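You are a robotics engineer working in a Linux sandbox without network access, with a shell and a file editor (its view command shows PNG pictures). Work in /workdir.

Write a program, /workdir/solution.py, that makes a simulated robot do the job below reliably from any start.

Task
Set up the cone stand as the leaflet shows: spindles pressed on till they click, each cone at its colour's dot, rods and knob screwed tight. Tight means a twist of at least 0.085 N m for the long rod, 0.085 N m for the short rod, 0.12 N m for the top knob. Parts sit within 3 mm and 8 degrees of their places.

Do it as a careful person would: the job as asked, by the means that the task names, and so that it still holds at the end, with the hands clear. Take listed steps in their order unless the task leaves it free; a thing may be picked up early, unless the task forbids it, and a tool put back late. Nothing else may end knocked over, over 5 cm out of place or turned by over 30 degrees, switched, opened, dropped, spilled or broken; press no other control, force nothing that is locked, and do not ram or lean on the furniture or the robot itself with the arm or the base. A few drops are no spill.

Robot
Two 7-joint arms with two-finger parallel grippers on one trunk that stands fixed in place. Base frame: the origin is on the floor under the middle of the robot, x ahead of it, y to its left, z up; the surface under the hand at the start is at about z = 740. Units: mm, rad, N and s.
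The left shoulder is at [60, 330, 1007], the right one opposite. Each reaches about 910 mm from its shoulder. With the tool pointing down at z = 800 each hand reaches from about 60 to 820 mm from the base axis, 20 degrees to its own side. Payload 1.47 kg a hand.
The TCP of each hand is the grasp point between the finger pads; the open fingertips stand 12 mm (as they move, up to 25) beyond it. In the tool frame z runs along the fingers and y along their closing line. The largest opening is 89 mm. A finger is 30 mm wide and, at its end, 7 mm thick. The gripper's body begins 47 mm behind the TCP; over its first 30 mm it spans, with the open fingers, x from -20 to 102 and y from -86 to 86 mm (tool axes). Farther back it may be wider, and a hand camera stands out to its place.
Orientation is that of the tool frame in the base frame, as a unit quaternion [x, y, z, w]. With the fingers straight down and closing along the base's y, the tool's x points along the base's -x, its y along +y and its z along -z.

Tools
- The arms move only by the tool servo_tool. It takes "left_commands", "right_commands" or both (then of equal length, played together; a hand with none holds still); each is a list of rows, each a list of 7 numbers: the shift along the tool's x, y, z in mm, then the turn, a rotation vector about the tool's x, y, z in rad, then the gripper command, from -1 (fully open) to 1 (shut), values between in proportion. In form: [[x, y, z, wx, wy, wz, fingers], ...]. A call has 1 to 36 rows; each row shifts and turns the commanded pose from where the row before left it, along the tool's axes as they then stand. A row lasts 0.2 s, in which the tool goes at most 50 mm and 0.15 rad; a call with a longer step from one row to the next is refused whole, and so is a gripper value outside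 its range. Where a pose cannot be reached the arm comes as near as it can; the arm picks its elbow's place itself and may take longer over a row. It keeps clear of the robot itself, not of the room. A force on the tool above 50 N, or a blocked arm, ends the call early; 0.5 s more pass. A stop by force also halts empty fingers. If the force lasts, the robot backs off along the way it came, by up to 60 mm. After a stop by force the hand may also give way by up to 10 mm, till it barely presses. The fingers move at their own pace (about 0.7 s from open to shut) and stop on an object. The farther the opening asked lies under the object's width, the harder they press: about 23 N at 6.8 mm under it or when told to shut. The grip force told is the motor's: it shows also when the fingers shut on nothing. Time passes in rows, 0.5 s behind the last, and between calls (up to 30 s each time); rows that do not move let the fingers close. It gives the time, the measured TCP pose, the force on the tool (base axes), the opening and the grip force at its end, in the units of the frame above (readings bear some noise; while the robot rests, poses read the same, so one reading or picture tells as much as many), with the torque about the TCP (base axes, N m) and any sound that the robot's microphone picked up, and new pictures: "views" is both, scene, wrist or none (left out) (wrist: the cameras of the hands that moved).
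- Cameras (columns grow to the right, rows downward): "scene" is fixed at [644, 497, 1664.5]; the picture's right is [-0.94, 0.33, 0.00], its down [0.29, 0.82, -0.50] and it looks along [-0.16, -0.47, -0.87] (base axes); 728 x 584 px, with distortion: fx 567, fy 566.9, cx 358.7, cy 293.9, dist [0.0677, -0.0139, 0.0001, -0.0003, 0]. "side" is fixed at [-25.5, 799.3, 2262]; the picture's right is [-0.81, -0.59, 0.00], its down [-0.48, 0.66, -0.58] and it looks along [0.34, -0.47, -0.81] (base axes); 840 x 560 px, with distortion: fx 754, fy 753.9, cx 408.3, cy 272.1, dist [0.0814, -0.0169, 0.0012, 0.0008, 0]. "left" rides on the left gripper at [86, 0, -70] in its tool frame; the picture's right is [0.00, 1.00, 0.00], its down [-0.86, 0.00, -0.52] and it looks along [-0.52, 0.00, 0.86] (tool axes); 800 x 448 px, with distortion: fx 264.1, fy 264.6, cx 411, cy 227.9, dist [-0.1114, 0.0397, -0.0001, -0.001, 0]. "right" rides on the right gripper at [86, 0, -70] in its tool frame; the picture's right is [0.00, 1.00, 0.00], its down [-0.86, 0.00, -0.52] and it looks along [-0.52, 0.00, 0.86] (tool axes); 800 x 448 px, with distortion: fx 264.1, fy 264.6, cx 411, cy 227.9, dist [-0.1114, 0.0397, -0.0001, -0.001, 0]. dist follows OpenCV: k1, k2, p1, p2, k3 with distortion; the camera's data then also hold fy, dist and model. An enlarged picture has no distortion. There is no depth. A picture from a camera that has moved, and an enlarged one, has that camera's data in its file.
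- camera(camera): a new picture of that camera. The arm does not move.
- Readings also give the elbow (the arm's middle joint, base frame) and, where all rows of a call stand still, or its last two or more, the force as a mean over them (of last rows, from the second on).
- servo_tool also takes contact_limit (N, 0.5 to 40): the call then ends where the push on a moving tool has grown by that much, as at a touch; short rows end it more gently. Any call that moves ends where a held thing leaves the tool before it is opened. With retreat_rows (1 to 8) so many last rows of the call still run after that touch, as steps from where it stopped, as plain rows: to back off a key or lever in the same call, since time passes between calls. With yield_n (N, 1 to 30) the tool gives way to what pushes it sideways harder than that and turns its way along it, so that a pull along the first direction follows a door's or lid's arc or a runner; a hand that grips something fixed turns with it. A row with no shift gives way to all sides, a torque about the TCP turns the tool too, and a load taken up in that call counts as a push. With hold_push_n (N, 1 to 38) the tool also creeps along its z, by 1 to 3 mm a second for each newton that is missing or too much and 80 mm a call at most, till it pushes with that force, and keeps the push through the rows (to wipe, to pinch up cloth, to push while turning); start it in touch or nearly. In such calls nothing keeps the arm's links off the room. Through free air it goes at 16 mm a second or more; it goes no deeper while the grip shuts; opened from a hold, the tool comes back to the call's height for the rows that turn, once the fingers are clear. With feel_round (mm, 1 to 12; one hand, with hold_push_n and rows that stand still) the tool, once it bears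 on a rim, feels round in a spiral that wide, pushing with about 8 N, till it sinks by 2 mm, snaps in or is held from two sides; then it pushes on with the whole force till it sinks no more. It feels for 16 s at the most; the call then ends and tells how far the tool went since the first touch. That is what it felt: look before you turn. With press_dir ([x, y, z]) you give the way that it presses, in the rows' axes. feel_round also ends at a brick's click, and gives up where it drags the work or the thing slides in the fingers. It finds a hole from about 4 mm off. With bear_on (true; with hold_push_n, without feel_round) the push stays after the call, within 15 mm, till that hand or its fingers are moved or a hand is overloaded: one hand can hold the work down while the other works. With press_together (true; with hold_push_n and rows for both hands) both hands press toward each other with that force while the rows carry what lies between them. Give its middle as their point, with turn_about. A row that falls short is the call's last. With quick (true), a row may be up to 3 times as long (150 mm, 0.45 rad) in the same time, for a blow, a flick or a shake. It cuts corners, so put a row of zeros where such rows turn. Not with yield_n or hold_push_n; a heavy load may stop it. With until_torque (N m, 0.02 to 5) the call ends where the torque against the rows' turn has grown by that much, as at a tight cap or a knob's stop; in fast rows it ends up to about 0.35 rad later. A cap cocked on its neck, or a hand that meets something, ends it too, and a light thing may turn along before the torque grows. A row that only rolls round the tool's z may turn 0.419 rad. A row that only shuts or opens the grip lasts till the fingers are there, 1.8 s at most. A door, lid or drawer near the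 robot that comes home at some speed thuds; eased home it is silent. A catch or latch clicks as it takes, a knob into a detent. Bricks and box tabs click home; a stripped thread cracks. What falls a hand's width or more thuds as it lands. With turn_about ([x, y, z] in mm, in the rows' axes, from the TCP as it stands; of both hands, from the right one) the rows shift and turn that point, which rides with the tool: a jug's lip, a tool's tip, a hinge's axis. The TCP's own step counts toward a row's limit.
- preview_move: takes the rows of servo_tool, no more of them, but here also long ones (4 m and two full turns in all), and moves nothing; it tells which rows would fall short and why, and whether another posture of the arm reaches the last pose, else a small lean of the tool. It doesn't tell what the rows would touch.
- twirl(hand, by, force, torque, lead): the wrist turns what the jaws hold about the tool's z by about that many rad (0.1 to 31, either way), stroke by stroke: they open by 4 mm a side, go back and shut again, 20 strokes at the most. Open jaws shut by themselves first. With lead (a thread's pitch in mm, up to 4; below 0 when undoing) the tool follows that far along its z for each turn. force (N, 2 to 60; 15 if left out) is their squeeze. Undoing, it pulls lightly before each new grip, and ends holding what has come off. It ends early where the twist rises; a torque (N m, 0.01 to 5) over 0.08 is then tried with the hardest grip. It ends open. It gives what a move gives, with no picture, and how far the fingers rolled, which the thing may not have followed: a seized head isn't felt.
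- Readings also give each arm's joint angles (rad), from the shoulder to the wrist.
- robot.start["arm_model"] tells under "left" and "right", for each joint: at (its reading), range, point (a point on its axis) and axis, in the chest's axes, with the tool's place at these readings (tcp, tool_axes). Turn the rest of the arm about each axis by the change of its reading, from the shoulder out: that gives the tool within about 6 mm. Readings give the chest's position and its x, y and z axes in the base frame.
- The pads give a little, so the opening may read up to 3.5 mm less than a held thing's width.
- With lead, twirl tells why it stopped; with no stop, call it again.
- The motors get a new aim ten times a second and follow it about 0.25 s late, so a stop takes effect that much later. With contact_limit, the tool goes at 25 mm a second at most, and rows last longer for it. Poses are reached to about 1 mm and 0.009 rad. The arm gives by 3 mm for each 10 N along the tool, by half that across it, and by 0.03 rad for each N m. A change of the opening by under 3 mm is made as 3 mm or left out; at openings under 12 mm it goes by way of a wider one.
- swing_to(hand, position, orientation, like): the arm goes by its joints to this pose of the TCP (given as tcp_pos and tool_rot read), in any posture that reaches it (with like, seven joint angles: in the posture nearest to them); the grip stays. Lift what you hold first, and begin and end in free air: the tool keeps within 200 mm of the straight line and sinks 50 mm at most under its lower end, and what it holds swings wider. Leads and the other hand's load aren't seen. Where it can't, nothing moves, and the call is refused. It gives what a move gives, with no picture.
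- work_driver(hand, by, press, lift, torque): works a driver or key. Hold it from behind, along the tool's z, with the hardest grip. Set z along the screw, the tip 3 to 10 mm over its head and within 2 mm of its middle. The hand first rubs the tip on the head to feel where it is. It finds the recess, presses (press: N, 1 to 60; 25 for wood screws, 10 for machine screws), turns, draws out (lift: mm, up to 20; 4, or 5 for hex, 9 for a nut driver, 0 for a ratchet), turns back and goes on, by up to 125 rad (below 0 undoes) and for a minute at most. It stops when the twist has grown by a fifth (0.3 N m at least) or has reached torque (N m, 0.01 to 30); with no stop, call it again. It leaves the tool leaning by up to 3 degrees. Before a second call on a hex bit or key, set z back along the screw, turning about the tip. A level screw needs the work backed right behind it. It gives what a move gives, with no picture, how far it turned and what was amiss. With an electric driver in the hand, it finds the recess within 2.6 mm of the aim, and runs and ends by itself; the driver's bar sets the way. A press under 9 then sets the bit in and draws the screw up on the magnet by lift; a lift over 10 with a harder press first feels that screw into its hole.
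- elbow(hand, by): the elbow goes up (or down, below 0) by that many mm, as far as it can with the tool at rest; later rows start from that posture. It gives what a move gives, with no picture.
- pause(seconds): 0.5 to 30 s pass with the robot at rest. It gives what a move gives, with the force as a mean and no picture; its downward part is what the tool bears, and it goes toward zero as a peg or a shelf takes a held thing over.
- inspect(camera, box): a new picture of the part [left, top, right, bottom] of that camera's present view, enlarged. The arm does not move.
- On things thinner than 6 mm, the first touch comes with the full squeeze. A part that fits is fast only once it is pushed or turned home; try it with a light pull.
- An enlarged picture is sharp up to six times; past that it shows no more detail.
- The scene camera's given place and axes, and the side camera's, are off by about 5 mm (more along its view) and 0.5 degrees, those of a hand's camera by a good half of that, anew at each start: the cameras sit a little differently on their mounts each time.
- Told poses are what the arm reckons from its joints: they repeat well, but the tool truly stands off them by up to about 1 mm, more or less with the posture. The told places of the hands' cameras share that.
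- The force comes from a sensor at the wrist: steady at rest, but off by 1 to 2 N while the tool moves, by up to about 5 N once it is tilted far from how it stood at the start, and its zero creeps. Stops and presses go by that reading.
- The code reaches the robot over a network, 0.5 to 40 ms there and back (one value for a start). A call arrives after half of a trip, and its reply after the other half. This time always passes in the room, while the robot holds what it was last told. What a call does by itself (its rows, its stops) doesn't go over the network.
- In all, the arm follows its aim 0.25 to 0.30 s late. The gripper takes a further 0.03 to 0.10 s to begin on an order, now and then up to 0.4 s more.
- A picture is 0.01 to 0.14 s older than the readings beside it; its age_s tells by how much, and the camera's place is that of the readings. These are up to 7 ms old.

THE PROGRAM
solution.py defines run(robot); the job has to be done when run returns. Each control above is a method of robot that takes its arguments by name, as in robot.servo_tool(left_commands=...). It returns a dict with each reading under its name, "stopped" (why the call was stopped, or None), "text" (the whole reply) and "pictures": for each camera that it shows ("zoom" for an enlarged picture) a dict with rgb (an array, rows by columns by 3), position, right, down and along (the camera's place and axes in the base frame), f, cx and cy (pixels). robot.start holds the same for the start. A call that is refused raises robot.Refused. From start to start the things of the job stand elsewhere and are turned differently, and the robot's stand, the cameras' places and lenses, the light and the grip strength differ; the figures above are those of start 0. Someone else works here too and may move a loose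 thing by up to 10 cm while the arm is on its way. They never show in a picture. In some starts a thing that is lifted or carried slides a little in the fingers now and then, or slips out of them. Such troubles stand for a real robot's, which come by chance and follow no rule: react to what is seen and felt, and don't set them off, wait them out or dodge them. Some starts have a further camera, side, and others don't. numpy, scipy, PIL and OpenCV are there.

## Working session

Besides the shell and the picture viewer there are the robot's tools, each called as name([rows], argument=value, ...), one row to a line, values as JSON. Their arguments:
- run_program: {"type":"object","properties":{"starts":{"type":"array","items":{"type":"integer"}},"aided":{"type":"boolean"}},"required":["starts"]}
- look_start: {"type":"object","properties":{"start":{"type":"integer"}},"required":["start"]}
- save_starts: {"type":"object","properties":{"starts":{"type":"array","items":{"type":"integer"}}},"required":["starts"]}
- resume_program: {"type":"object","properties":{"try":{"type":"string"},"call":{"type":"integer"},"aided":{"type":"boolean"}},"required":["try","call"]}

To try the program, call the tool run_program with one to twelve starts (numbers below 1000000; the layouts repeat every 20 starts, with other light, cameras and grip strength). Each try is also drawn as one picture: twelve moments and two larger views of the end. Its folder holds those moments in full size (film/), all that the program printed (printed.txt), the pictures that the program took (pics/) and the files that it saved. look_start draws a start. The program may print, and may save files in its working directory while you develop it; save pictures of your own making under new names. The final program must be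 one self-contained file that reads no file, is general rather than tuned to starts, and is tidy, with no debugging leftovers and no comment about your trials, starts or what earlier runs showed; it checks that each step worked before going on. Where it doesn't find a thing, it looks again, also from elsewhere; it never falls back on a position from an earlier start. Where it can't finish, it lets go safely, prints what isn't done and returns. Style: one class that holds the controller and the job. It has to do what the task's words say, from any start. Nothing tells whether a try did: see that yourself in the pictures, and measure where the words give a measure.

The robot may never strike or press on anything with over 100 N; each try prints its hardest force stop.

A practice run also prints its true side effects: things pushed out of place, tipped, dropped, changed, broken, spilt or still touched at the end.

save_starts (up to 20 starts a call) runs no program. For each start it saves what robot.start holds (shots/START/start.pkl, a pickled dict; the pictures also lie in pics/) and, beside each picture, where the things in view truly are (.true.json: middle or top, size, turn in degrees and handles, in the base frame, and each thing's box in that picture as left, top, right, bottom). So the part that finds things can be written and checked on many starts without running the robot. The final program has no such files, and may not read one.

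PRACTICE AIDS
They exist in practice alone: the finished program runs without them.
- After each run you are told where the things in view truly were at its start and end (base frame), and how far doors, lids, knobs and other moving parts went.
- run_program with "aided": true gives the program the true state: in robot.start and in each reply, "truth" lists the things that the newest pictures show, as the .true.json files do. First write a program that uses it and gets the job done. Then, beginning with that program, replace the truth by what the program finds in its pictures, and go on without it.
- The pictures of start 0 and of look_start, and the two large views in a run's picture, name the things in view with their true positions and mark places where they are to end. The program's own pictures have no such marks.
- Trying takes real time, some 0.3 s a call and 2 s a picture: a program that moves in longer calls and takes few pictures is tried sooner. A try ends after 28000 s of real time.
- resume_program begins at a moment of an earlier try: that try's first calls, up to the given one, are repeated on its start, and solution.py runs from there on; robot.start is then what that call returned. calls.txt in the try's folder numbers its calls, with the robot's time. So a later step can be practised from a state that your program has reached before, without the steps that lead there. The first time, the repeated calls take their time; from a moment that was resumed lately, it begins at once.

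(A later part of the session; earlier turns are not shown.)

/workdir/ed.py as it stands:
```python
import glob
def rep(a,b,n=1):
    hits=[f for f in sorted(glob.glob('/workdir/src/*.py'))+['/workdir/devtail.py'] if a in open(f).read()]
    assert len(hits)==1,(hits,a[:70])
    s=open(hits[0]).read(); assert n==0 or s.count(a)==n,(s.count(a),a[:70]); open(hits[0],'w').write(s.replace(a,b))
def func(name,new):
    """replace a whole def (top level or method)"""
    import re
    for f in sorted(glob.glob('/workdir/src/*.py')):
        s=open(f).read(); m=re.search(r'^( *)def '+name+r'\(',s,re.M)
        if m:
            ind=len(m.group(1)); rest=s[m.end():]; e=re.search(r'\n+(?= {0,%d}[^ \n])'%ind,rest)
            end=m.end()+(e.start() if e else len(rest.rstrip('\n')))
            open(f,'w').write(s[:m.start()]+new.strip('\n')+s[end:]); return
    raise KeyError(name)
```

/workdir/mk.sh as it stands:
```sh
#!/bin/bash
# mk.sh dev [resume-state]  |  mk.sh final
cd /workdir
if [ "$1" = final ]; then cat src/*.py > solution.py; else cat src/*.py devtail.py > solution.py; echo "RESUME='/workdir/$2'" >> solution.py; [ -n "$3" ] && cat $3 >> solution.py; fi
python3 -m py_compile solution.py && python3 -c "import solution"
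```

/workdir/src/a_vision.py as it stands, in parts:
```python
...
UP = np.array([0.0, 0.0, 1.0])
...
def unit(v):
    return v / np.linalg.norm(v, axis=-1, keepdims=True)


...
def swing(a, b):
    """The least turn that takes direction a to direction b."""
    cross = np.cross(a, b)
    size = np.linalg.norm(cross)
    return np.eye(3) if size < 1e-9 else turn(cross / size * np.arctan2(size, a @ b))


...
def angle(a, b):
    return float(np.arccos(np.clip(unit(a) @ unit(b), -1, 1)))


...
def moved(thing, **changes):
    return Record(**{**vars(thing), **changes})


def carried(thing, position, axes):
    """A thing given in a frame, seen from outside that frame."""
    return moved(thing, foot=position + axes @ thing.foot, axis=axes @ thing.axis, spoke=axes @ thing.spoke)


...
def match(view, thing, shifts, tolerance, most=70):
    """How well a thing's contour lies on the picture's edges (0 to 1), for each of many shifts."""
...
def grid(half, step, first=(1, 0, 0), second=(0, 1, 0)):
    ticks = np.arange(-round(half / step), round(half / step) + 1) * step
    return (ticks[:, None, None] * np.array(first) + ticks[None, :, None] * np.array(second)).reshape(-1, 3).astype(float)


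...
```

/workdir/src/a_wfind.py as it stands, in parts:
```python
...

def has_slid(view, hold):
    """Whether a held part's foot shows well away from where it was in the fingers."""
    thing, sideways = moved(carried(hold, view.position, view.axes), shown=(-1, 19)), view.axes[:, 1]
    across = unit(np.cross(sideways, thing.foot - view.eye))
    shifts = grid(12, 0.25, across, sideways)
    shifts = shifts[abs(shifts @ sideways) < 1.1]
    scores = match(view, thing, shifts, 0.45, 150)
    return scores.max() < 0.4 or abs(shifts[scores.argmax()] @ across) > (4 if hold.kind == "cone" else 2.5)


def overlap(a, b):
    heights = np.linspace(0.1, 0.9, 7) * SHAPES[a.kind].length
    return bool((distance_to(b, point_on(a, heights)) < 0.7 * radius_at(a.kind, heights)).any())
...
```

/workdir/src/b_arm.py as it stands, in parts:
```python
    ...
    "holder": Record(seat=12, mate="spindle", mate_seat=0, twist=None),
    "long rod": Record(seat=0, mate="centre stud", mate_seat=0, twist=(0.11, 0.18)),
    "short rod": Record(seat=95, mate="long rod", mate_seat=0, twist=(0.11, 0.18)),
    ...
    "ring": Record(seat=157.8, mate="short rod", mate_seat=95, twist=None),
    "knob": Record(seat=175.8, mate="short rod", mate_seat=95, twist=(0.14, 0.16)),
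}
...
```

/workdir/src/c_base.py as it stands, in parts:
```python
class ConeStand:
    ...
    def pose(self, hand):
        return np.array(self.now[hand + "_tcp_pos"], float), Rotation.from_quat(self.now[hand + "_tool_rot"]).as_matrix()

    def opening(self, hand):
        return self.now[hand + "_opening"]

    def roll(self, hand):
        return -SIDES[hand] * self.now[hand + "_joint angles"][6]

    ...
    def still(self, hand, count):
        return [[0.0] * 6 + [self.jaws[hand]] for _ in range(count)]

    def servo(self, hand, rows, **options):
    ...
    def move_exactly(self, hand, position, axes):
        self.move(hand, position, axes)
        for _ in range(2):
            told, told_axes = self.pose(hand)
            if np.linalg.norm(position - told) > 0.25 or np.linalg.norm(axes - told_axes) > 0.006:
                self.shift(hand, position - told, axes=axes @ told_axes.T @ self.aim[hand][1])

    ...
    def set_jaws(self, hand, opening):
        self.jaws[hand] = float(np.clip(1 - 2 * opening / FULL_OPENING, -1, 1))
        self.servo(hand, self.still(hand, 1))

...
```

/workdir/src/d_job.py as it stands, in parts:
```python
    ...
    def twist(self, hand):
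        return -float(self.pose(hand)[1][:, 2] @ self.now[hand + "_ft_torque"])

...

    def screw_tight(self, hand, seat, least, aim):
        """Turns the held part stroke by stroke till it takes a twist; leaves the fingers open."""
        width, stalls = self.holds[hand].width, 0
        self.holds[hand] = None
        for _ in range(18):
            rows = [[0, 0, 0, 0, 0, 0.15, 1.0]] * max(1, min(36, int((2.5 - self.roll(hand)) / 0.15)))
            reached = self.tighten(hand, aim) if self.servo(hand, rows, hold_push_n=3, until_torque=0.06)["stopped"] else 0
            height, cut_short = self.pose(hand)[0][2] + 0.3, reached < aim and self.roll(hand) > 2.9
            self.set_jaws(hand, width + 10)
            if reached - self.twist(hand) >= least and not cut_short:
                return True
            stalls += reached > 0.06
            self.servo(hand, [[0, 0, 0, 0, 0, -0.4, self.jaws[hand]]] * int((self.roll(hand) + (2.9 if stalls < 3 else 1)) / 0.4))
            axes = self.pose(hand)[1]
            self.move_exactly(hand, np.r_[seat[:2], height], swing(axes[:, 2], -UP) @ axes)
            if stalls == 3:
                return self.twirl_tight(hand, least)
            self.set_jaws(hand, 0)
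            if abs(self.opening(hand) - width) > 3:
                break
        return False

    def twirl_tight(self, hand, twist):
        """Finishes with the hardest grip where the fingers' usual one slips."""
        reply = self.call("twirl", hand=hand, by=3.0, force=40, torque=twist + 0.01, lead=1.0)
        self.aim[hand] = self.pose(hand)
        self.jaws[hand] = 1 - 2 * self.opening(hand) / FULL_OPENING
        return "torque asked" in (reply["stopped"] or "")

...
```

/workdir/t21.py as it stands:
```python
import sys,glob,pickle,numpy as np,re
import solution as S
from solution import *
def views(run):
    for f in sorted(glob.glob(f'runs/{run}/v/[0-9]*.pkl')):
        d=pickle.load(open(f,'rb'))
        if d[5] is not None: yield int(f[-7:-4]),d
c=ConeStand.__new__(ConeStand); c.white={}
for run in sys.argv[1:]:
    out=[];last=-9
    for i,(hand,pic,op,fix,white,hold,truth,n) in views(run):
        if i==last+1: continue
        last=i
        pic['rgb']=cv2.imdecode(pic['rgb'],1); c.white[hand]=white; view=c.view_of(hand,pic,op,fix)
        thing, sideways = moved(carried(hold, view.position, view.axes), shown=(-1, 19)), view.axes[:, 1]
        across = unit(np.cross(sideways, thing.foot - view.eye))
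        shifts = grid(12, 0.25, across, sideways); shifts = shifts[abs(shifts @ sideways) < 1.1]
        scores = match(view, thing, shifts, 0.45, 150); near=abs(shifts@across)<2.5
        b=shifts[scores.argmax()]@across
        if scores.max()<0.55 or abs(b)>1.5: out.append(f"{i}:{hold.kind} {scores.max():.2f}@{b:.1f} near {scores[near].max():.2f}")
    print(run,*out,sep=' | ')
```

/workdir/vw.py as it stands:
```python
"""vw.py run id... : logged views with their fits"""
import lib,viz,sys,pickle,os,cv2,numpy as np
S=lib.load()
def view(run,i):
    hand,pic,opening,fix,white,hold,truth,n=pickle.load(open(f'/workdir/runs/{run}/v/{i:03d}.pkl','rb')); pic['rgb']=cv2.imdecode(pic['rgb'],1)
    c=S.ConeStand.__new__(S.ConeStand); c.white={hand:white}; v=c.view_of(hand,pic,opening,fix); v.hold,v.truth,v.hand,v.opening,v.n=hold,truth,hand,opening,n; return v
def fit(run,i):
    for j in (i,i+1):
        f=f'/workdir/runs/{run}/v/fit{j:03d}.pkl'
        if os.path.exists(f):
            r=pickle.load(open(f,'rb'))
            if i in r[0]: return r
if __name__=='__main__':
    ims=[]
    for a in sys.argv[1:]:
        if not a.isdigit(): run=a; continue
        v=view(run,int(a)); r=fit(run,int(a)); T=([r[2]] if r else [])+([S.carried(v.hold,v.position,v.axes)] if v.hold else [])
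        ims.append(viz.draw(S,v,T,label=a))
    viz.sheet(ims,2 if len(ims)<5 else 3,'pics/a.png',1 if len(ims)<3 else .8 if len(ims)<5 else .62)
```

View /workdir/pics/a.png

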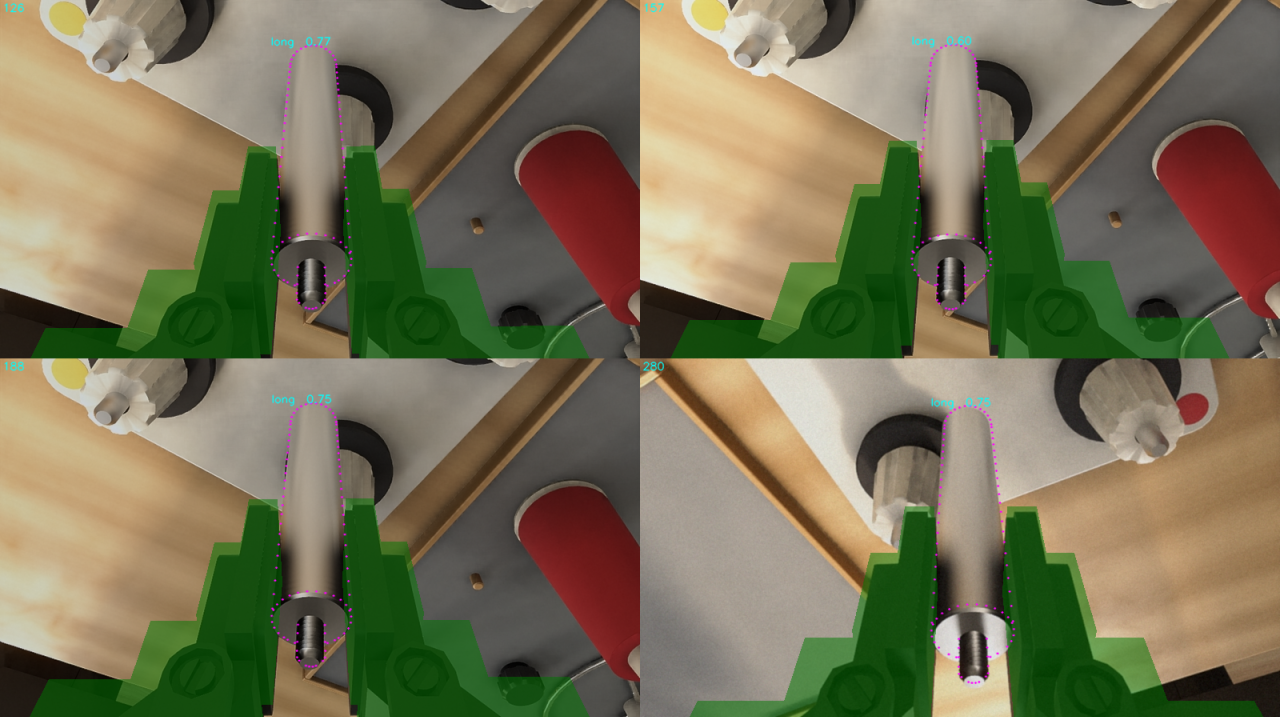

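```bash
cd /workdir; cat > e.py <<'EOF'
from ed import *
func('has_slid','''
def has_slid(view, hold):
    """Whether a held part's foot shows well away from where it was in the fingers, or the part doesn't show there."""
    thing, sideways = carried(hold, view.position, view.axes), view.axes[:, 1]
    across = unit(np.cross(sideways, thing.foot - view.eye))
    shifts = grid(12, 0.25, across, sideways)
    shifts = shifts[abs(shifts @ sideways) < 1.1]
    near = abs(shifts @ across) <= (4 if hold.kind == "cone" else 2.5)
    foot = match(view, moved(thing, shown=(-1, 19)), shifts, 0.45, 150)
    whole = match(view, thing, shifts[near], 0.45, 150)
    return foot[~near].max() > max(foot[near].max(), 0.45) or (foot[near].max() < 0.4 and whole.max() < 0.5)
''')
func('tighten','''
    def tighten(self, hand, twist, zero):
        """Turns on in small steps till the held part takes a twist, slips or turns freely again. Gives the greatest twist."""
        twists = [0.0]
        while self.roll(hand) < 2.95 and max(twists) < twist and len(twists) < (25 if max(twists[-2:]) > 0.035 else 5):
            self.servo(hand, [[0, 0, 0, 0, 0, 0.05, 1.0]] + self.still(hand, 1))
            twists.append(self.twist(hand) - zero)
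        return max(twists)

    def roll_to(self, hand, roll, step, **options):
        """Rolls the wrist to about some angle. Gives whether it was stopped on the way."""
        count = int(np.clip(abs(roll - self.roll(hand)) / step, 1, 36))
        row = [0, 0, 0, 0, 0, float(np.copysign(step, roll - self.roll(hand))), self.jaws[hand]]
        return bool(self.servo(hand, [row] * count, **options)["stopped"])
''')
func('screw_tight','''
    def screw_tight(self, hand, seat, least, aim):
        """Turns the held part stroke by stroke till it takes a twist; leaves the fingers open."""
        width, zero, stalls = self.holds[hand].width, self.twist(hand), 0
        self.holds[hand] = None
        for _ in range(18):
            stopped = self.roll_to(hand, 2.5, 0.15, hold_push_n=3, until_torque=0.06)
            reached = self.tighten(hand, aim, zero) if stopped else 0.0
            height, cut_short = self.pose(hand)[0][2] + 0.3, reached < aim and self.roll(hand) > 2.9
            self.set_jaws(hand, width + 10)
            reached, zero = reached + zero - self.twist(hand), self.twist(hand)
            if reached >= least and not cut_short:
                return True
            stalls += reached > 0.06
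            self.roll_to(hand, -2.9 if stalls < 3 else -1.0, 0.4)
            axes = self.pose(hand)[1]
            self.move_exactly(hand, np.r_[seat[:2], height], swing(axes[:, 2], -UP) @ axes)
            if stalls == 3:
                return self.twirl_tight(hand, least)
            self.set_jaws(hand, 0)
            if abs(self.opening(hand) - width) > 3:
                break
        return False
''')
rep('twist=(0.11, 0.18))','twist=(0.13, 0.18))',2)
rep('twist=(0.14, 0.16))','twist=(0.14, 0.16))',1)
EOF
python3 e.py; ./mk.sh dev; cat >> t21.py <<'EOF'
    
EOF
sed -i 's/near {scores\[near\].max():.2f}")/near {scores[near].max():.2f} whole {match(view,moved(thing,shown=WHOLE),shifts[near],0.45,150).max():.2f} {has_slid(view,hold)}")/; s/if scores.max()<0.55 or abs(b)>1.5/if scores.max()<0.55 or abs(b)>2.4/' t21.py; OMP_NUM_THREADS=1 python3 t21.py 027_start2 026_start{19,0,5} 025_start18;  W=170 ./lg 027_start6 666 692 | grep -v swing;  W=170 ./lg 027_start6 1860 1886 | grep -v swing
```

```text
027_start2 | 126:long rod 0.34@-10.2 near 0.34 whole 0.52 False | 157:long rod 0.37@-12.0 near 0.35 whole 0.56 False | 188:long rod 0.37@-12.0 near 0.33 whole 0.52 False | 219:long rod 0.39@-12.0 near 0.32 whole 0.53 False
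026_start19 | 189:knob 0.49@6.2 near 0.27 whole 0.27 True
026_start0 | 125:long rod 0.54@-0.8 near 0.54 whole 0.57 False
026_start5 | 181:knob 0.47@-3.0 near 0.44 whole 0.44 True
025_start18 | 49:spindle 0.51@1.8 near 0.51 whole 0.50 False
666 servo l [558.3,-85.4,867.2] F [-0.1,-0.3,-0.2] Tz -0.01 o 23.7 j 0.002 t 875
===== 666 spindle for the yellow corner real 1151 
  plan right left [489.9  85.2 748.7] [-0.01,-1.0,-0.08] cost 13.8 {'floor': 739.7,'way': -1.0,'pitch': 0.0,'rock': 0.0,'cover': 68.0,'lift': 0.0} lean 0 True
673 servo r [400.2,-370.0,1060.1] F [0.5,-0.4,-0.3] Tz 0.02 o 21.8 j -0.108 t 889
680 servo r [549.8,31.8,843.0] F [0.4,-0.3,-0.1] Tz 0.02 o 21.8 j -0.929 t 900
682 servo r [489.1,32.0,818.7] F [0.1,-0.5,-0.2] Tz 0.01 o 21.8 j -0.853 t 901
  settle spindle [126,127] play 0.7 d [0.  0.  0.5] axis [-0.01,-1.0,-0.09] score 0.76 
683 servo r [489.5,31.9,818.5] F [0.5,-0.2,-0.2] Tz 0.01 o 21.8 j -0.855 t 904
685 servo r [489.9,33.0,818.5] F [0.5,-0.3,-0.1] Tz 0.02 o 21.8 j -0.853 t 907
686 servo r [489.4,31.8,818.3] F [0.5,-0.2,-0.1] Tz 0.01 o 21.8 j -0.855 t 908
687 servo r [489.9,32.8,818.5] F [0.5,-0.5,-0.1] Tz 0.02 o 21.8 j -0.85 t 909
688 servo r [489.6,33.4,771.2] F [0.3,-0.4,0.6] Tz 0.01 o 21.8 j -0.843 t 913 cont=5 STOP 14 (right hand): the force on the
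689 servo r [490.0,33.5,771.1] F [0.6,-0.2,-0.1] Tz 0.0 o 21.8 j -0.843 t 914 cont=5 STOP 2 (right hand): the force on the 
690 servo r [489.8,33.4,771.2] F [0.6,-0.2,0.2] Tz 0.01 o 21.8 j -0.843 t 915 cont=5 STOP 2 (right hand): the force on the 
691 servo r [488.5,32.4,822.9] F [0.7,-0.2,-0.5] Tz 0.02 o 21.8 j -0.843 t 916
!!!!! MISHAP 691 the fingers met something beside the spindle
===== recover 691
1864 servo l [400.2,369.9,1059.9] F [-0.1,0.5,1.2] Tz -0.01 o 61.4 j -0.115 t 2680
1873 servo l [675.6,-172.6,902.3] F [-0.3,0.3,0.8] Tz -0.02 o 61.4 j -0.815 t 2693
1875 servo l [633.4,-176.4,853.8] F [0.4,0.7,0.4] Tz -0.05 o 62.2 j -0.721 t 2695
  settle cone [323,324] play 0.7 d [-0.7  0.5 -0.3] axis [-0.04,-1.0,-0.09] score 0.91 blue
1876 servo l [633.5,-177.0,853.3] F [-0.3,0.1,0.7] Tz 0.0 o 61.4 j -0.721 t 2696
1879 servo l [633.6,-177.1,852.6] F [-0.4,0.1,0.6] Tz 0.0 o 61.4 j -0.721 t 2699
1880 servo l [632.6,-176.4,851.4] F [-0.6,0.4,0.4] Tz 0.0 o 61.4 j -0.707 t 2700
1881 servo l [633.4,-177.1,852.6] F [-0.4,0.2,0.8] Tz -0.02 o 61.4 j -0.721 t 2701
1882 servo l [656.1,-190.0,812.6] F [-0.5,0.0,1.1] Tz 0.01 o 61.4 j -0.738 t 2705 cont=5 STOP 15 (left hand): the force on the 
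1883 servo l [659.8,-191.9,806.8] F [0.0,0.0,2.7] Tz 0.03 o 61.4 j -0.742 t 2707 cont=5 STOP 5 (left hand): the force on the t
1884 servo l [659.6,-191.9,806.9] F [0.6,0.2,3.1] Tz -0.01 o 61.4 j -0.744 t 2708 cont=5 STOP 3 (left hand): the force on the t
1885 servo l [620.5,-169.3,877.2] F [-0.3,0.1,1.5] Tz -0.01 o 61.4 j -0.707 t 2709
!!!!! MISHAP 1885 the fingers met something beside the cone
===== recover 1885
```

```bash
cd /workdir; sed -i 's/whole.max() < 0.5)/whole.max() < 0.42)/' src/a_wfind.py; ./mk.sh dev; W=200 ./lg 027_start6 1860 1863 | grep plan; W=200 ./lg 027_start6 2009 2012 | grep plan;  W=200 ./lg 027_start6 810 812 | grep plan; python3 vw.py 027_start6 126 127 323 324
```

```text
(no output)
```

View /workdir/pics/a.png

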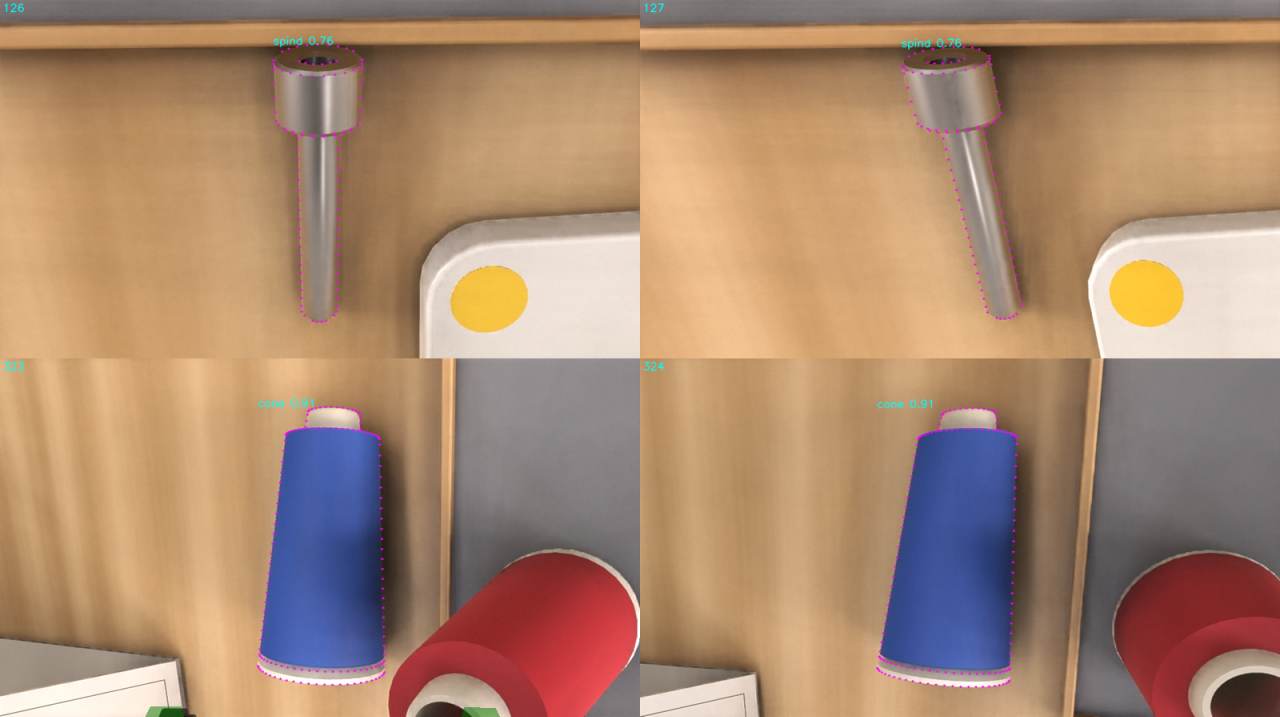

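```bash
cd /workdir; cat > x.py <<'EOF'
def DROP(s,step): return s.rng.random()<0.3
EOF
./mk.sh dev "" x.py; rm -rf runs/00* runs/01* runs/020* runs/021* runs/027_start{1,3,4,7,11,13}
```

```text
(no output)
```

run_program(starts=[1,3,4,7,11,13,17], aided=true)

```text
start 1: the program ran to its end; ended at 3888 s after 3077 calls; force stops 0; side effects: none; picture: runs/028_start1/film.png
truly, at the start (base frame, mm): cone stand base middle [504.0, -31.0, 752.0], turned -93.0 degrees; cone pad middle [354.0, 370.0, 750.0], turned -90.0 degrees; cone holder middle [446.0, 389.0, 763.0], turned -126.0 degrees; yellow thread cone middle [534.0, -363.0, 793.0], turned -82.0 degrees; cone pad middle [354.0, 292.0, 750.0], turned -90.0 degrees; cone holder middle [598.0, 275.0, 757.0], turned -140.0 degrees; red thread cone middle [514.0, -209.0, 793.0], turned -82.0 degrees; cone pad middle [336.0, 207.0, 750.0], turned 85.0 degrees; cone holder middle [611.0, 187.0, 757.0], turned 45.0 degrees; green thread cone middle [545.0, -441.0, 793.0], turned -82.0 degrees; cone pad middle [354.0, 136.0, 750.0], turned -90.0 degrees; cone holder middle [445.0, 153.0, 763.0], turned 100.0 degrees; blue thread cone middle [524.0, -286.0, 793.0], turned -82.0 degrees; thread guide ring middle [395.0, -413.0, 755.0], turned -82.0 degrees; cone spindle middle [521.0, 375.0, 752.0], turned 1.0 degrees; cone spindle middle [492.0, 322.0, 752.0], turned 109.0 degrees
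truly, at the end (base frame, mm): cone stand base middle [514.0, -36.0, 752.0], turned -87.0 degrees; cone pad middle [463.0, 10.0, 758.0], turned 139.0 degrees; cone holder middle [467.0, -87.0, 783.0], turned -167.0 degrees; yellow thread cone middle [464.0, 10.0, 810.0], turned -90.0 degrees; cone pad middle [565.0, -83.0, 758.0], turned -123.0 degrees; cone holder middle [561.0, 16.0, 783.0], turned -122.0 degrees; red thread cone middle [467.0, -87.0, 810.0], turned -138.0 degrees; cone pad middle [560.0, 16.0, 758.0], turned 117.0 degrees; cone holder middle [463.0, 10.0, 783.0], turned 63.0 degrees; green thread cone middle [562.0, 16.0, 810.0], turned -153.0 degrees; cone pad middle [468.0, -87.0, 758.0], turned -144.0 degrees; cone holder middle [566.0, -82.0, 783.0], turned 72.0 degrees; blue thread cone middle [567.0, -82.0, 810.0], turned 11.0 degrees; thread guide ring middle [514.0, -36.0, 920.0], turned 50.0 degrees; cone spindle middle [467.0, -87.0, 783.0], turned 128.0 degrees; cone spindle middle [560.0, 16.0, 783.0], turned 23.0 degrees
Trouble: the spindle slipped out of the fingers.
Trouble: the holder slipped out of the fingers.
Trouble: the holder slipped out of the fingers.
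Trouble: the holder slipped out of the fingers.
Trouble: the cone slipped out of the fingers.
Trouble: the cone slipped out of the fingers.
Trouble: the cone slid in the fingers.
Trouble: the cone slipped out of the fingers.
Trouble: the knob slipped out of the fingers.
Trouble: the fingers met something beside the knob.
Trouble: the knob isn't where it was.
Trouble: the knob isn't where it was.
Trouble: no knob is in sight.
Trouble: the knob isn't where it was.
Trouble: no knob is in sight.
Not done: knob
calls 3077 views 564 real 2544

start 3: the program ran to its end; ended at 3531 s after 2871 calls; force stops 1, the hardest at 60 N; side effects: none; picture: runs/028_start3/film.png
truly, at the start (base frame, mm): cone stand base middle [603.0, 76.0, 752.0], turned -89.0 degrees; cone pad middle [445.0, 471.0, 750.0], turned -90.0 degrees; cone holder middle [508.0, 456.0, 763.0], turned 23.0 degrees; yellow thread cone middle [576.0, -260.0, 793.0], turned -98.0 degrees; cone pad middle [445.0, 393.0, 750.0], turned -90.0 degrees; cone holder middle [519.0, 290.0, 763.0], turned 165.0 degrees; red thread cone middle [694.0, -83.0, 787.0], turned 32.0 degrees; cone pad middle [445.0, 315.0, 750.0], turned -90.0 degrees; cone holder middle [608.0, 356.0, 763.0], turned -17.0 degrees; green thread cone middle [566.0, -338.0, 793.0], turned -98.0 degrees; cone pad middle [444.0, 237.0, 750.0], turned -90.0 degrees; cone holder middle [509.0, 216.0, 763.0], turned 157.0 degrees; blue thread cone middle [758.0, -251.0, 787.0], turned -78.0 degrees; thread guide ring middle [428.0, -272.0, 755.0], turned -98.0 degrees; cone spindle middle [555.0, 477.0, 752.0], turned -49.0 degrees; cone spindle middle [614.0, 427.0, 752.0], turned -40.0 degrees
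truly, at the end (base frame, mm): cone stand base middle [647.0, 152.0, 752.0], turned -95.0 degrees; cone pad middle [700.0, 197.0, 758.0], turned 154.0 degrees; cone holder middle [595.0, 106.0, 783.0], turned -37.0 degrees; yellow thread cone middle [602.0, 204.0, 810.0], turned -125.0 degrees; cone pad middle [602.0, 205.0, 758.0], turned -18.0 degrees; cone holder middle [602.0, 204.0, 783.0], turned 145.0 degrees; red thread cone middle [595.0, 105.0, 810.0], turned 23.0 degrees; cone pad middle [692.0, 100.0, 758.0], turned -127.0 degrees; cone holder middle [692.0, 99.0, 783.0], turned -15.0 degrees; green thread cone middle [700.0, 198.0, 810.0], turned 173.0 degrees; cone pad middle [595.0, 107.0, 758.0], turned -146.0 degrees; cone holder middle [699.0, 197.0, 783.0], turned 143.0 degrees; blue thread cone middle [692.0, 99.0, 810.0], turned -15.0 degrees; thread guide ring middle [647.0, 152.0, 920.0], turned -99.0 degrees; cone spindle middle [700.0, 197.0, 783.0], turned 112.0 degrees; cone spindle middle [594.0, 107.0, 783.0], turned 113.0 degrees
Trouble: the spindle slipped out of the fingers.
Trouble: the pad slipped out of the fingers.
Trouble: the pad slipped out of the fingers.
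Trouble: the fingers missed the pad.
Trouble: the holder slipped out of the fingers.
Trouble: the cone slipped out of the fingers.
Trouble: the knob slipped out of the fingers.
Trouble: the arm didn't get where it was sent.
Trouble: no knob is in sight.
Trouble: no knob is in sight.
Trouble: the arm didn't get where it was sent.
Trouble: the arm didn't get where it was sent.
Trouble: the knob isn't where it was.
Not done: knob
calls 2871 views 496 real 2192

start 4: the program ran to its end; ended at 2885 s after 2246 calls; force stops 0; side effects: none; picture: runs/028_start4/film.png
truly, at the start (base frame, mm): cone stand base middle [507.0, 65.0, 752.0], turned -90.0 degrees; cone pad middle [355.0, 462.0, 750.0], turned -90.0 degrees; cone holder middle [435.0, 462.0, 763.0], turned -90.0 degrees; yellow thread cone middle [502.0, -267.0, 793.0], turned -91.0 degrees; cone pad middle [355.0, 384.0, 750.0], turned -90.0 degrees; cone holder middle [590.0, 378.0, 757.0], turned 30.0 degrees; red thread cone middle [504.0, -111.0, 793.0], turned -91.0 degrees; cone pad middle [355.0, 306.0, 750.0], turned -90.0 degrees; cone holder middle [456.0, 310.0, 763.0], turned 83.0 degrees; green thread cone middle [501.0, -345.0, 793.0], turned -91.0 degrees; cone pad middle [355.0, 228.0, 750.0], turned -90.0 degrees; cone holder middle [423.0, 209.0, 763.0], turned 162.0 degrees; blue thread cone middle [643.0, -160.0, 787.0], turned 129.0 degrees; thread guide ring middle [356.0, -309.0, 755.0], turned -116.0 degrees; cone spindle middle [505.0, 462.0, 775.0], turned -90.0 degrees; cone spindle middle [435.0, 372.0, 752.0], turned 85.0 degrees
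truly, at the end (base frame, mm): cone stand base middle [507.0, 65.0, 752.0], turned -90.0 degrees; cone pad middle [458.0, 114.0, 758.0], turned -138.0 degrees; cone holder middle [557.0, 114.0, 783.0], turned -130.0 degrees; yellow thread cone middle [459.0, 114.0, 810.0], turned -111.0 degrees; cone pad middle [555.0, 16.0, 758.0], turned -121.0 degrees; cone holder middle [458.0, 114.0, 783.0], turned 169.0 degrees; red thread cone middle [458.0, 16.0, 810.0], turned -111.0 degrees; cone pad middle [557.0, 114.0, 758.0], turned -170.0 degrees; cone holder middle [458.0, 15.0, 783.0], turned 36.0 degrees; green thread cone middle [557.0, 113.0, 810.0], turned -170.0 degrees; cone pad middle [458.0, 15.0, 758.0], turned -39.0 degrees; cone holder middle [556.0, 16.0, 783.0], turned 133.0 degrees; blue thread cone middle [556.0, 16.0, 810.0], turned -152.0 degrees; thread guide ring middle [507.0, 65.0, 920.0], turned -91.0 degrees; cone spindle middle [556.0, 16.0, 783.0], turned -139.0 degrees; cone spindle middle [458.0, 114.0, 783.0], turned 71.0 degrees
Trouble: the spindle slipped out of the fingers.
Trouble: the pad slipped out of the fingers.
Trouble: the pad slipped out of the fingers.
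Trouble: the pad slipped out of the fingers.
Trouble: the holder slipped out of the fingers.
Trouble: the cone slipped out of the fingers.
Trouble: the ring slipped out of the fingers.
Trouble: the fingers missed the knob.
The cone stand is set up.
calls 2246 views 375 real 1774

start 7: the program ran to its end; ended at 2740 s after 2201 calls; force stops 0; side effects: none; picture: runs/028_start7/film.png
truly, at the start (base frame, mm): cone stand base middle [607.0, -135.0, 752.0], turned -90.0 degrees; cone pad middle [450.0, 272.0, 750.0], turned -93.0 degrees; cone holder middle [530.0, 268.0, 763.0], turned -93.0 degrees; yellow thread cone middle [730.0, -431.0, 787.0], turned -12.0 degrees; cone pad middle [447.0, 194.0, 750.0], turned -93.0 degrees; cone holder middle [691.0, 224.0, 757.0], turned -24.0 degrees; red thread cone middle [706.0, -300.0, 787.0], turned 178.0 degrees; cone pad middle [443.0, 116.0, 750.0], turned -93.0 degrees; cone holder middle [697.0, 157.0, 757.0], turned -166.0 degrees; green thread cone middle [612.0, -530.0, 793.0], turned -90.0 degrees; cone pad middle [439.0, 38.0, 750.0], turned -93.0 degrees; cone holder middle [519.0, 34.0, 763.0], turned -93.0 degrees; blue thread cone middle [621.0, -350.0, 793.0], turned -10.0 degrees; thread guide ring middle [467.0, -482.0, 755.0], turned -90.0 degrees; cone spindle middle [600.0, 265.0, 775.0], turned -93.0 degrees; cone spindle middle [577.0, 209.0, 752.0], turned 111.0 degrees
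truly, at the end (base frame, mm): cone stand base middle [607.0, -135.0, 752.0], turned -90.0 degrees; cone pad middle [558.0, -86.0, 758.0], turned -155.0 degrees; cone holder middle [558.0, -86.0, 783.0], turned -113.0 degrees; yellow thread cone middle [558.0, -85.0, 810.0], turned -12.0 degrees; cone pad middle [656.0, -86.0, 758.0], turned -73.0 degrees; cone holder middle [656.0, -85.0, 783.0], turned -38.0 degrees; red thread cone middle [557.0, -184.0, 810.0], turned -172.0 degrees; cone pad middle [656.0, -184.0, 758.0], turned -95.0 degrees; cone holder middle [558.0, -184.0, 783.0], turned 164.0 degrees; green thread cone middle [656.0, -86.0, 810.0], turned -69.0 degrees; cone pad middle [558.0, -183.0, 758.0], turned 178.0 degrees; cone holder middle [656.0, -184.0, 783.0], turned -109.0 degrees; blue thread cone middle [655.0, -184.0, 810.0], turned 90.0 degrees; thread guide ring middle [607.0, -135.0, 920.0], turned -90.0 degrees; cone spindle middle [558.0, -184.0, 783.0], turned -93.0 degrees; cone spindle middle [656.0, -86.0, 783.0], turned 92.0 degrees
Trouble: the pad slipped out of the fingers.
Trouble: the holder slipped out of the fingers.
Trouble: the cone slipped out of the fingers.
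Trouble: the knob slipped out of the fingers.
Trouble: no knob is in sight.
Trouble: no knob is in sight.
Trouble: no knob is in sight.
Trouble: no knob is in sight.
Trouble: no knob is in sight.
Trouble: no knob is in sight.
Not done: knob
calls 2201 views 386 real 1844

start 11: the program ran to its end; ended at 1649 s after 1228 calls; force stops 0; side effects: none; picture: runs/028_start11/film.png
truly, at the start (base frame, mm): cone stand base middle [507.0, -35.0, 752.0], turned -90.0 degrees; cone pad middle [355.0, 362.0, 750.0], turned -90.0 degrees; cone holder middle [440.0, 350.0, 763.0], turned -5.0 degrees; yellow thread cone middle [477.0, -359.0, 793.0], turned -95.0 degrees; cone pad middle [355.0, 284.0, 750.0], turned -90.0 degrees; cone holder middle [589.0, 303.0, 757.0], turned -172.0 degrees; red thread cone middle [599.0, -192.0, 787.0], turned 64.0 degrees; cone pad middle [355.0, 206.0, 750.0], turned -90.0 degrees; cone holder middle [465.0, 214.0, 763.0], turned 174.0 degrees; green thread cone middle [471.0, -437.0, 793.0], turned -95.0 degrees; cone pad middle [355.0, 128.0, 750.0], turned -90.0 degrees; cone holder middle [435.0, 128.0, 763.0], turned -90.0 degrees; blue thread cone middle [483.0, -282.0, 793.0], turned -95.0 degrees; thread guide ring middle [330.0, -379.0, 755.0], turned -95.0 degrees; cone spindle middle [505.0, 362.0, 775.0], turned -90.0 degrees; cone spindle middle [497.0, 255.0, 752.0], turned -36.0 degrees
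truly, at the end (base frame, mm): cone stand base middle [507.0, -35.0, 752.0], turned -90.0 degrees; cone pad middle [457.0, 13.0, 758.0], turned 140.0 degrees; cone holder middle [457.0, 14.0, 783.0], turned -44.0 degrees; yellow thread cone middle [457.0, 14.0, 810.0], turned -104.0 degrees; cone pad middle [555.0, 14.0, 758.0], turned -120.0 degrees; cone holder middle [556.0, -84.0, 783.0], turned 149.0 degrees; red thread cone middle [459.0, -84.0, 810.0], turned 63.0 degrees; cone pad middle [556.0, -84.0, 758.0], turned -60.0 degrees; cone holder middle [458.0, -84.0, 783.0], turned 155.0 degrees; green thread cone middle [555.0, 13.0, 810.0], turned 176.0 degrees; cone pad middle [458.0, -84.0, 758.0], turned -150.0 degrees; cone holder middle [555.0, 13.0, 783.0], turned -107.0 degrees; blue thread cone middle [557.0, -84.0, 810.0], turned -5.0 degrees; thread guide ring middle [506.0, -35.0, 920.0], turned -90.0 degrees; cone spindle middle [556.0, -84.0, 783.0], turned -130.0 degrees; cone spindle middle [458.0, 14.0, 783.0], turned 123.0 degrees
Trouble: the spindle slipped out of the fingers.
The cone stand is set up.
calls 1228 views 161 real 1045

start 13: the program ran to its end; ended at 2303 s after 1783 calls; force stops 0; side effects: none; picture: runs/028_start13/film.png
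truly, at the start (base frame, mm): cone stand base middle [499.0, 16.0, 752.0], turned -89.0 degrees; cone pad middle [320.0, 414.0, 750.0], turned -88.0 degrees; cone holder middle [400.0, 417.0, 763.0], turned -88.0 degrees; yellow thread cone middle [611.0, -294.0, 787.0], turned 118.0 degrees; cone pad middle [322.0, 336.0, 750.0], turned -88.0 degrees; cone holder middle [477.0, 242.0, 763.0], turned 27.0 degrees; red thread cone middle [517.0, -148.0, 793.0], turned -90.0 degrees; cone pad middle [325.0, 258.0, 750.0], turned -88.0 degrees; cone holder middle [405.0, 261.0, 763.0], turned -88.0 degrees; green thread cone middle [517.0, -382.0, 793.0], turned -90.0 degrees; cone pad middle [327.0, 180.0, 750.0], turned -88.0 degrees; cone holder middle [407.0, 183.0, 763.0], turned -88.0 degrees; blue thread cone middle [611.0, -202.0, 787.0], turned -96.0 degrees; thread guide ring middle [392.0, -349.0, 755.0], turned 165.0 degrees; cone spindle middle [470.0, 419.0, 775.0], turned -88.0 degrees; cone spindle middle [561.0, 361.0, 746.0], turned 120.0 degrees
truly, at the end (base frame, mm): cone stand base middle [499.0, 16.0, 752.0], turned -89.0 degrees; cone pad middle [449.0, 64.0, 758.0], turned 152.0 degrees; cone holder middle [449.0, 64.0, 783.0], turned -128.0 degrees; yellow thread cone middle [611.0, -294.0, 787.0], turned 118.0 degrees; cone pad middle [547.0, 67.0, 758.0], turned -64.0 degrees; cone holder middle [548.0, -32.0, 783.0], turned 5.0 degrees; red thread cone middle [479.0, -88.0, 793.0], turned -86.0 degrees; cone pad middle [548.0, -32.0, 758.0], turned -128.0 degrees; cone holder middle [451.0, -34.0, 783.0], turned -118.0 degrees; green thread cone middle [547.0, 66.0, 810.0], turned -180.0 degrees; cone pad middle [450.0, -34.0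, 758.0], turned 107.0 degrees; cone holder middle [548.0, 66.0, 783.0], turned -109.0 degrees; blue thread cone middle [548.0, -32.0, 810.0], turned -14.0 degrees; thread guide ring middle [392.0, -349.0, 755.0], turned 165.0 degrees; cone spindle middle [547.0, 66.0, 783.0], turned -133.0 degrees; cone spindle middle [451.0, -34.0, 783.0], turned 142.0 degrees
Trouble: the pad slipped out of the fingers.
Trouble: the cone slid in the fingers.
Trouble: the cone slipped out of the fingers.
Trouble: no cone for the red corner is in sight.
Trouble: no cone for the red corner is in sight.
Trouble: no cone for the red corner is in sight.
Trouble: no cone for the red corner is in sight.
Trouble: no cone for the red corner is in sight.
Trouble: no cone for the red corner is in sight.
Not done: cone for the red corner, cone for the yellow corner, ring, knob
calls 1783 views 342 real 1781

start 17: the program ran to its end; ended at 4121 s after 3335 calls; force stops 0; side effects: none; picture: runs/028_start17/film.png
truly, at the start (base frame, mm): cone stand base middle [607.0, 15.0, 752.0], turned -90.0 degrees; cone pad middle [484.0, 421.0, 750.0], turned -86.0 degrees; cone holder middle [554.0, 420.0, 763.0], turned -19.0 degrees; yellow thread cone middle [704.0, -298.0, 787.0], turned 157.0 degrees; cone pad middle [455.0, 334.0, 750.0], turned -90.0 degrees; cone holder middle [710.0, 257.0, 757.0], turned 53.0 degrees; red thread cone middle [585.0, -177.0, 793.0], turned -84.0 degrees; cone pad middle [455.0, 256.0, 750.0], turned -90.0 degrees; cone holder middle [565.0, 366.0, 763.0], turned -85.0 degrees; green thread cone middle [578.0, -356.0, 793.0], turned -138.0 degrees; cone pad middle [455.0, 178.0, 750.0], turned -90.0 degrees; cone holder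 middle [529.0, 192.0, 763.0], turned 72.0 degrees; blue thread cone middle [704.0, -212.0, 787.0], turned -37.0 degrees; thread guide ring middle [454.0, -373.0, 755.0], turned -79.0 degrees; cone spindle middle [663.0, 407.0, 746.0], turned -33.0 degrees; cone spindle middle [709.0, 360.0, 746.0], turned 67.0 degrees
truly, at the end (base frame, mm): cone stand base middle [606.0, 15.0, 752.0], turned -90.0 degrees; cone pad middle [558.0, -35.0, 758.0], turned 145.0 degrees; cone holder middle [558.0, 64.0, 783.0], turned 46.0 degrees; yellow thread cone middle [558.0, 64.0, 810.0], turned 152.0 degrees; cone pad middle [558.0, 64.0, 758.0], turned -109.0 degrees; cone holder middle [558.0, -34.0, 783.0], turned 30.0 degrees; red thread cone middle [558.0, -34.0, 810.0], turned -94.0 degrees; cone pad middle [656.0, -35.0, 758.0], turned -119.0 degrees; cone holder middle [655.0, 64.0, 783.0], turned -113.0 degrees; green thread cone middle [655.0, 63.0, 810.0], turned -143.0 degrees; cone pad middle [655.0, 64.0, 758.0], turned -108.0 degrees; cone holder middle [656.0, -34.0, 783.0], turned 51.0 degrees; blue thread cone middle [655.0, -34.0, 810.0], turned 24.0 degrees; thread guide ring middle [606.0, 15.0, 920.0], turned -89.0 degrees; cone spindle middle [557.0, 64.0, 783.0], turned -153.0 degrees; cone spindle middle [656.0, -34.0, 783.0], turned 127.0 degrees
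Trouble: the spindle slipped out of the fingers.
Trouble: the spindle slipped out of the fingers.
Trouble: the fingers met something beside the spindle.
Trouble: the fingers met something beside the spindle.
Trouble: the fingers met something beside the spindle.
Trouble: the fingers met something beside the spindle.
Trouble: the pad slipped out of the fingers.
Trouble: the pad isn't where it was.
Trouble: no pad for the yellow corner is in sight.
Trouble: the holder slipped out of the fingers.
Trouble: the holder slipped out of the fingers.
Trouble: the holder slipped out of the fingers.
Trouble: the short rod slipped out of the fingers.
Trouble: the fingers missed the cone.
Trouble: the cone slipped out of the fingers.
The cone stand is set up.
calls 3335 views 603 real 2493
```

```bash
cd /workdir; for s in 1 3 7; do echo "=== $s"; W=175 ./lg 028_start$s | awk '/===== [0-9]+ knob/{f=1} f' | grep -E "=====|MISHAP|settle|plan|REFUSED|put_down|SHORTFALL|FORCED|^    knob|plate|stopped" | cut -c1-150 | head -42; done
```

```text
=== 1
===== 2120 knob real 1751 
  plan right right [ 321.3 -275.2  746.7] [-0.0,0.0,1.0] cost 2.2 {'spin': 3.67,'lean': 0.0} lean 0 True
  settle knob [376] play 0.0 d [ 0.6  0.3 -0. ] axis [-0.0,0.0,1.0] score 0.78 
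  FORCED DROP knob
!!!!! MISHAP 2137 the knob slipped out of the fingers
===== recover 2137
  settle knob [378,379] play 1.5 d [ 2.  -1.8  0.2] axis [-0.09,0.1,0.99] score 0.21 
===== survey 2146
  plate [502.1 -31.5 754.5] -0.057 trays 2 walls 2
    knob  [ 430.6 -113.3  755.4] [-0.01,-0.01,1.0] 0.64 
===== 2274 knob real 1875 
  plan left left [ 430.6 -113.3  755.4] [-0.01,-0.01,1.0] cost 9.6 {'spin': 2.27,'lean': 0.0} lean 0 True
  SHORTFALL 5.4 left [ 400.   370.1 1060.3] [ 430.1 -113.9  835.5]
  settle knob [406,407] play 3.0 d [ 5.2 -4.5 -3.5] axis [0.02,-0.02,1.0] score 0.75 
!!!!! MISHAP 2296 the fingers met something beside the knob
===== recover 2296
  settle knob [409,410] play 1.5 d [1.  1.6 1.4] axis [-0.1,-0.07,0.99] score 0.20 
===== survey 2314
  plate [505.4 -30.2 754.5] -0.044 trays 2 walls 2
    knob  [ 435.4 -111.5  755. ] [0.01,-0.0,1.0] 0.62 6.0
===== 2446 knob real 2021 
  plan left left [ 435.4 -111.5  755. ] [0.01,-0.0,1.0] cost 10.4 {'spin': 2.27,'lean': 0.0} lean 0 True
  SHORTFALL 5.5 left [ 400.1  369.8 1060.3] [ 435.8 -111.8  835.1]
  settle knob [437,438] play 6.0 d [ 7.9 -8.1 -6.2] axis [0.3,-0.23,0.93] score 0.25 
  settle knob [439,440] play 6.0 d [ 8.3 -6.2 -6.2] axis [0.28,-0.34,0.9] score 0.24 
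!!!!! MISHAP 2465 the knob isn't where it was
===== recover 2465
  SHORTFALL 6.0 left [ 426.8 -120.7  836.4] [ 400.  370. 1060.]
  settle knob [442,443] play 1.5 d [ 0.6 -2.9  1.6] axis [-0.14,0.12,0.98] score 0.21 
===== survey 2484
  plate [513.9 -36.8 754.5] 0.044 trays 2 walls 2
    knob  [ 447.3 -134.7  750.8] [0.35,-0.88,0.32] 0.61 
===== 2616 knob real 2161 
  plan left right [ 447.3 -134.7  750.8] [0.35,-0.88,0.32] cost 19.7 {'floor': 740.48,'way': 1.0,'pitch': -0.25,'rock': 0.3,'cover': 28.0,'lift': 0.0}
  settle knob [470,471] play 0.7 d [ 0.3 -3.  -0.8] axis [0.36,-0.89,0.29] score 0.39 
  settle knob [472,473] play 6.0 d [ 0.8 -0.9 -3.3] axis [0.35,-0.89,0.3] score 0.41 
!!!!! MISHAP 2635 the knob isn't where it was
===== recover 2635
  settle knob [475,476] play 1.5 d [ 0.6 -1.8  1.6] axis [-0.03,0.13,0.99] score 0.20 
===== survey 2653
  plate [513.7 -36.5 754.5] 0.046 trays 2 walls 2
===== 2781 knob real 2294 
=== 3
===== 1917 knob real 1444 
  plan left left [ 467.6 -149.9  745.3] [-0.0,0.0,1.0] cost 0.0 {'spin': 2.27,'lean': 0.0} lean 0 True
  settle knob [318] play 0.0 d [ 0.5  0.5 -0. ] axis [-0.0,0.0,1.0] score 0.83 
  FORCED DROP knob
!!!!! MISHAP 1939 the knob slipped out of the fingers
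===== recover 1939
  settle knob [320,321] play 1.5 d [2.1 0.2 1.8] axis [-0.15,0.11,0.98] score 0.21 
===== survey 1961
  plate [602.9  76.2 753.3] 0.033 trays 2 walls 3
    knob  [595.6  25.4 762. ] [0.9,0.28,0.34] 0.73 
===== 2088 knob real 1536 
  plan right left [595.6  25.4 762. ] [0.9,0.28,0.34] cost 9.5 {'floor': 753.27,'way': 1.0,'pitch': 0.0,'rock': 0.0,'cover': 6.0,'lift': 0.0} lean 0 T
  SHORTFALL 6.2 right [ 658.5 -324.   967.2] [587.6  22.8 841.6]
!!!!! MISHAP 2095 the arm didn't get where it was sent
===== recover 2095
  SHORTFALL 4.6 right [593.1  12.  850.4] [ 523.8   47.  1034.8]
  settle knob [349,350] play 1.5 d [ 2.6 -1.5 -0.7] axis [-0.16,0.14,0.98] score 0.21 
===== survey 2112
  plate [626.1 124.2 753.3] 0.048 trays 2 walls 3
===== 2240 knob real 1666 
!!!!! MISHAP 2240 no knob is in sight
===== recover 2240
  settle knob [378,379] play 1.5 d [ 3.5 -0.5 -1.1] axis [-0.15,0.14,0.98] score 0.21 
===== survey 2259
  plate [625.7 123.8 753.3] 0.046 trays 2 walls 3
===== 2388 knob real 1783 
!!!!! MISHAP 2388 no knob is in sight
===== recover 2388
  settle knob [407,408] play 1.5 d [ 2.3 -1.4  1.8] axis [-0.15,0.15,0.98] score 0.21 
===== survey 2407
  plate [626.2 124.2 753.3] 0.046 trays 2 walls 3
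    knob  [604.7  89.6 762.1] [0.4,0.86,0.32] 0.57 
===== 2539 knob real 1906 
  plan right left [604.7  89.6 762.1] [0.4,0.86,0.32] cost 12.8 {'floor': 753.27,'way': 1.0,'pitch': 0.0,'rock': 0.0,'cover': 6.0,'lift': 0.0} lean 0 
  SHORTFALL 6.5 right [ 681.7 -276.3  967.2] [601.1  81.9 841.6]
2544 swing r [620.7,65.6,882.9] F [-1.9,-8.9,0.8] Tz 0.18 o 33.2 j [0.6,0.8,0.0,1.2,0.0,1.1,-0.5] t 3159 stops so far: 1,the hardest at 60 N stopped (
!!!!! MISHAP 2545 the arm didn't get where it was sent
===== recover 2545
  SHORTFALL 6.5 right [620.7  63.5 881.6] [ 547.2   94.9 1034.8]
  settle knob [436,437] play 1.5 d [1.  0.1 0. ] axis [-0.05,0.0,1.0] score 0.20 
===== survey 2563
  plate [625.9 124.1 753.3] 0.042 trays 2 walls 3
=== 7
===== 1328 knob real 992 
  plan right right [ 467.1 -361.4  745.5] [0.0,0.0,1.0] cost 0.4 {'spin': 3.14,'lean': 0.0} lean 0 True
  settle knob [212] play 0.0 d [-0.4  1.7  0. ] axis [0.0,0.0,1.0] score 0.81 
  FORCED DROP knob
!!!!! MISHAP 1344 the knob slipped out of the fingers
===== recover 1344
  settle knob [214,215] play 1.5 d [ 3.2 -0.8 -1.3] axis [-0.14,-0.01,0.99] score 0.22 
===== survey 1353
  plate [ 605.2 -135.6  753.4] -0.005 trays 2 walls 2
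===== 1483 knob real 1159 
!!!!! MISHAP 1483 no knob is in sight
===== recover 1483
  settle knob [243,244] play 1.5 d [0.  0.2 1.5] axis [0.01,-0.07,1.0] score 0.21 
===== survey 1495
  plate [ 605.3 -135.5  753.4] -0.005 trays 2 walls 2
===== 1627 knob real 1321 
!!!!! MISHAP 1627 no knob is in sight
===== recover 1627
  settle knob [272,273] play 1.5 d [3.3 2.7 2. ] axis [-0.18,-0.12,0.98] score 0.24 
===== survey 1639
  plate [ 605.3 -135.3  753.4] -0.006 trays 2 walls 2
===== 1770 knob real 1474 
!!!!! MISHAP 1770 no knob is in sight
===== recover 1770
  settle knob [301,302] play 1.5 d [0.1 0.4 1.1] axis [-0.02,-0.09,1.0] score 0.21 
===== survey 1782
  plate [ 605.1 -135.5  753.4] -0.005 trays 2 walls 2
===== 1912 knob real 1604 
!!!!! MISHAP 1912 no knob is in sight
===== recover 1912
  settle knob [330,331] play 1.5 d [3.  0.2 0.9] axis [-0.19,-0.01,0.98] score 0.24 
===== survey 1924
  plate [ 605.1 -135.5  753.4] -0.006 trays 2 walls 2
===== 2054 knob real 1723 
!!!!! MISHAP 2054 no knob is in sight
===== recover 2054
  settle knob [359,360] play 1.5 d [-1.7  1.6  1.7] axis [0.07,-0.1,0.99] score 0.21 
===== survey 2066
  plate [ 605.1 -135.5  753.4] -0.006 trays 2 walls 2
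===== 2197 knob real 1834 
!!!!! MISHAP 2197 no knob is in sight
```

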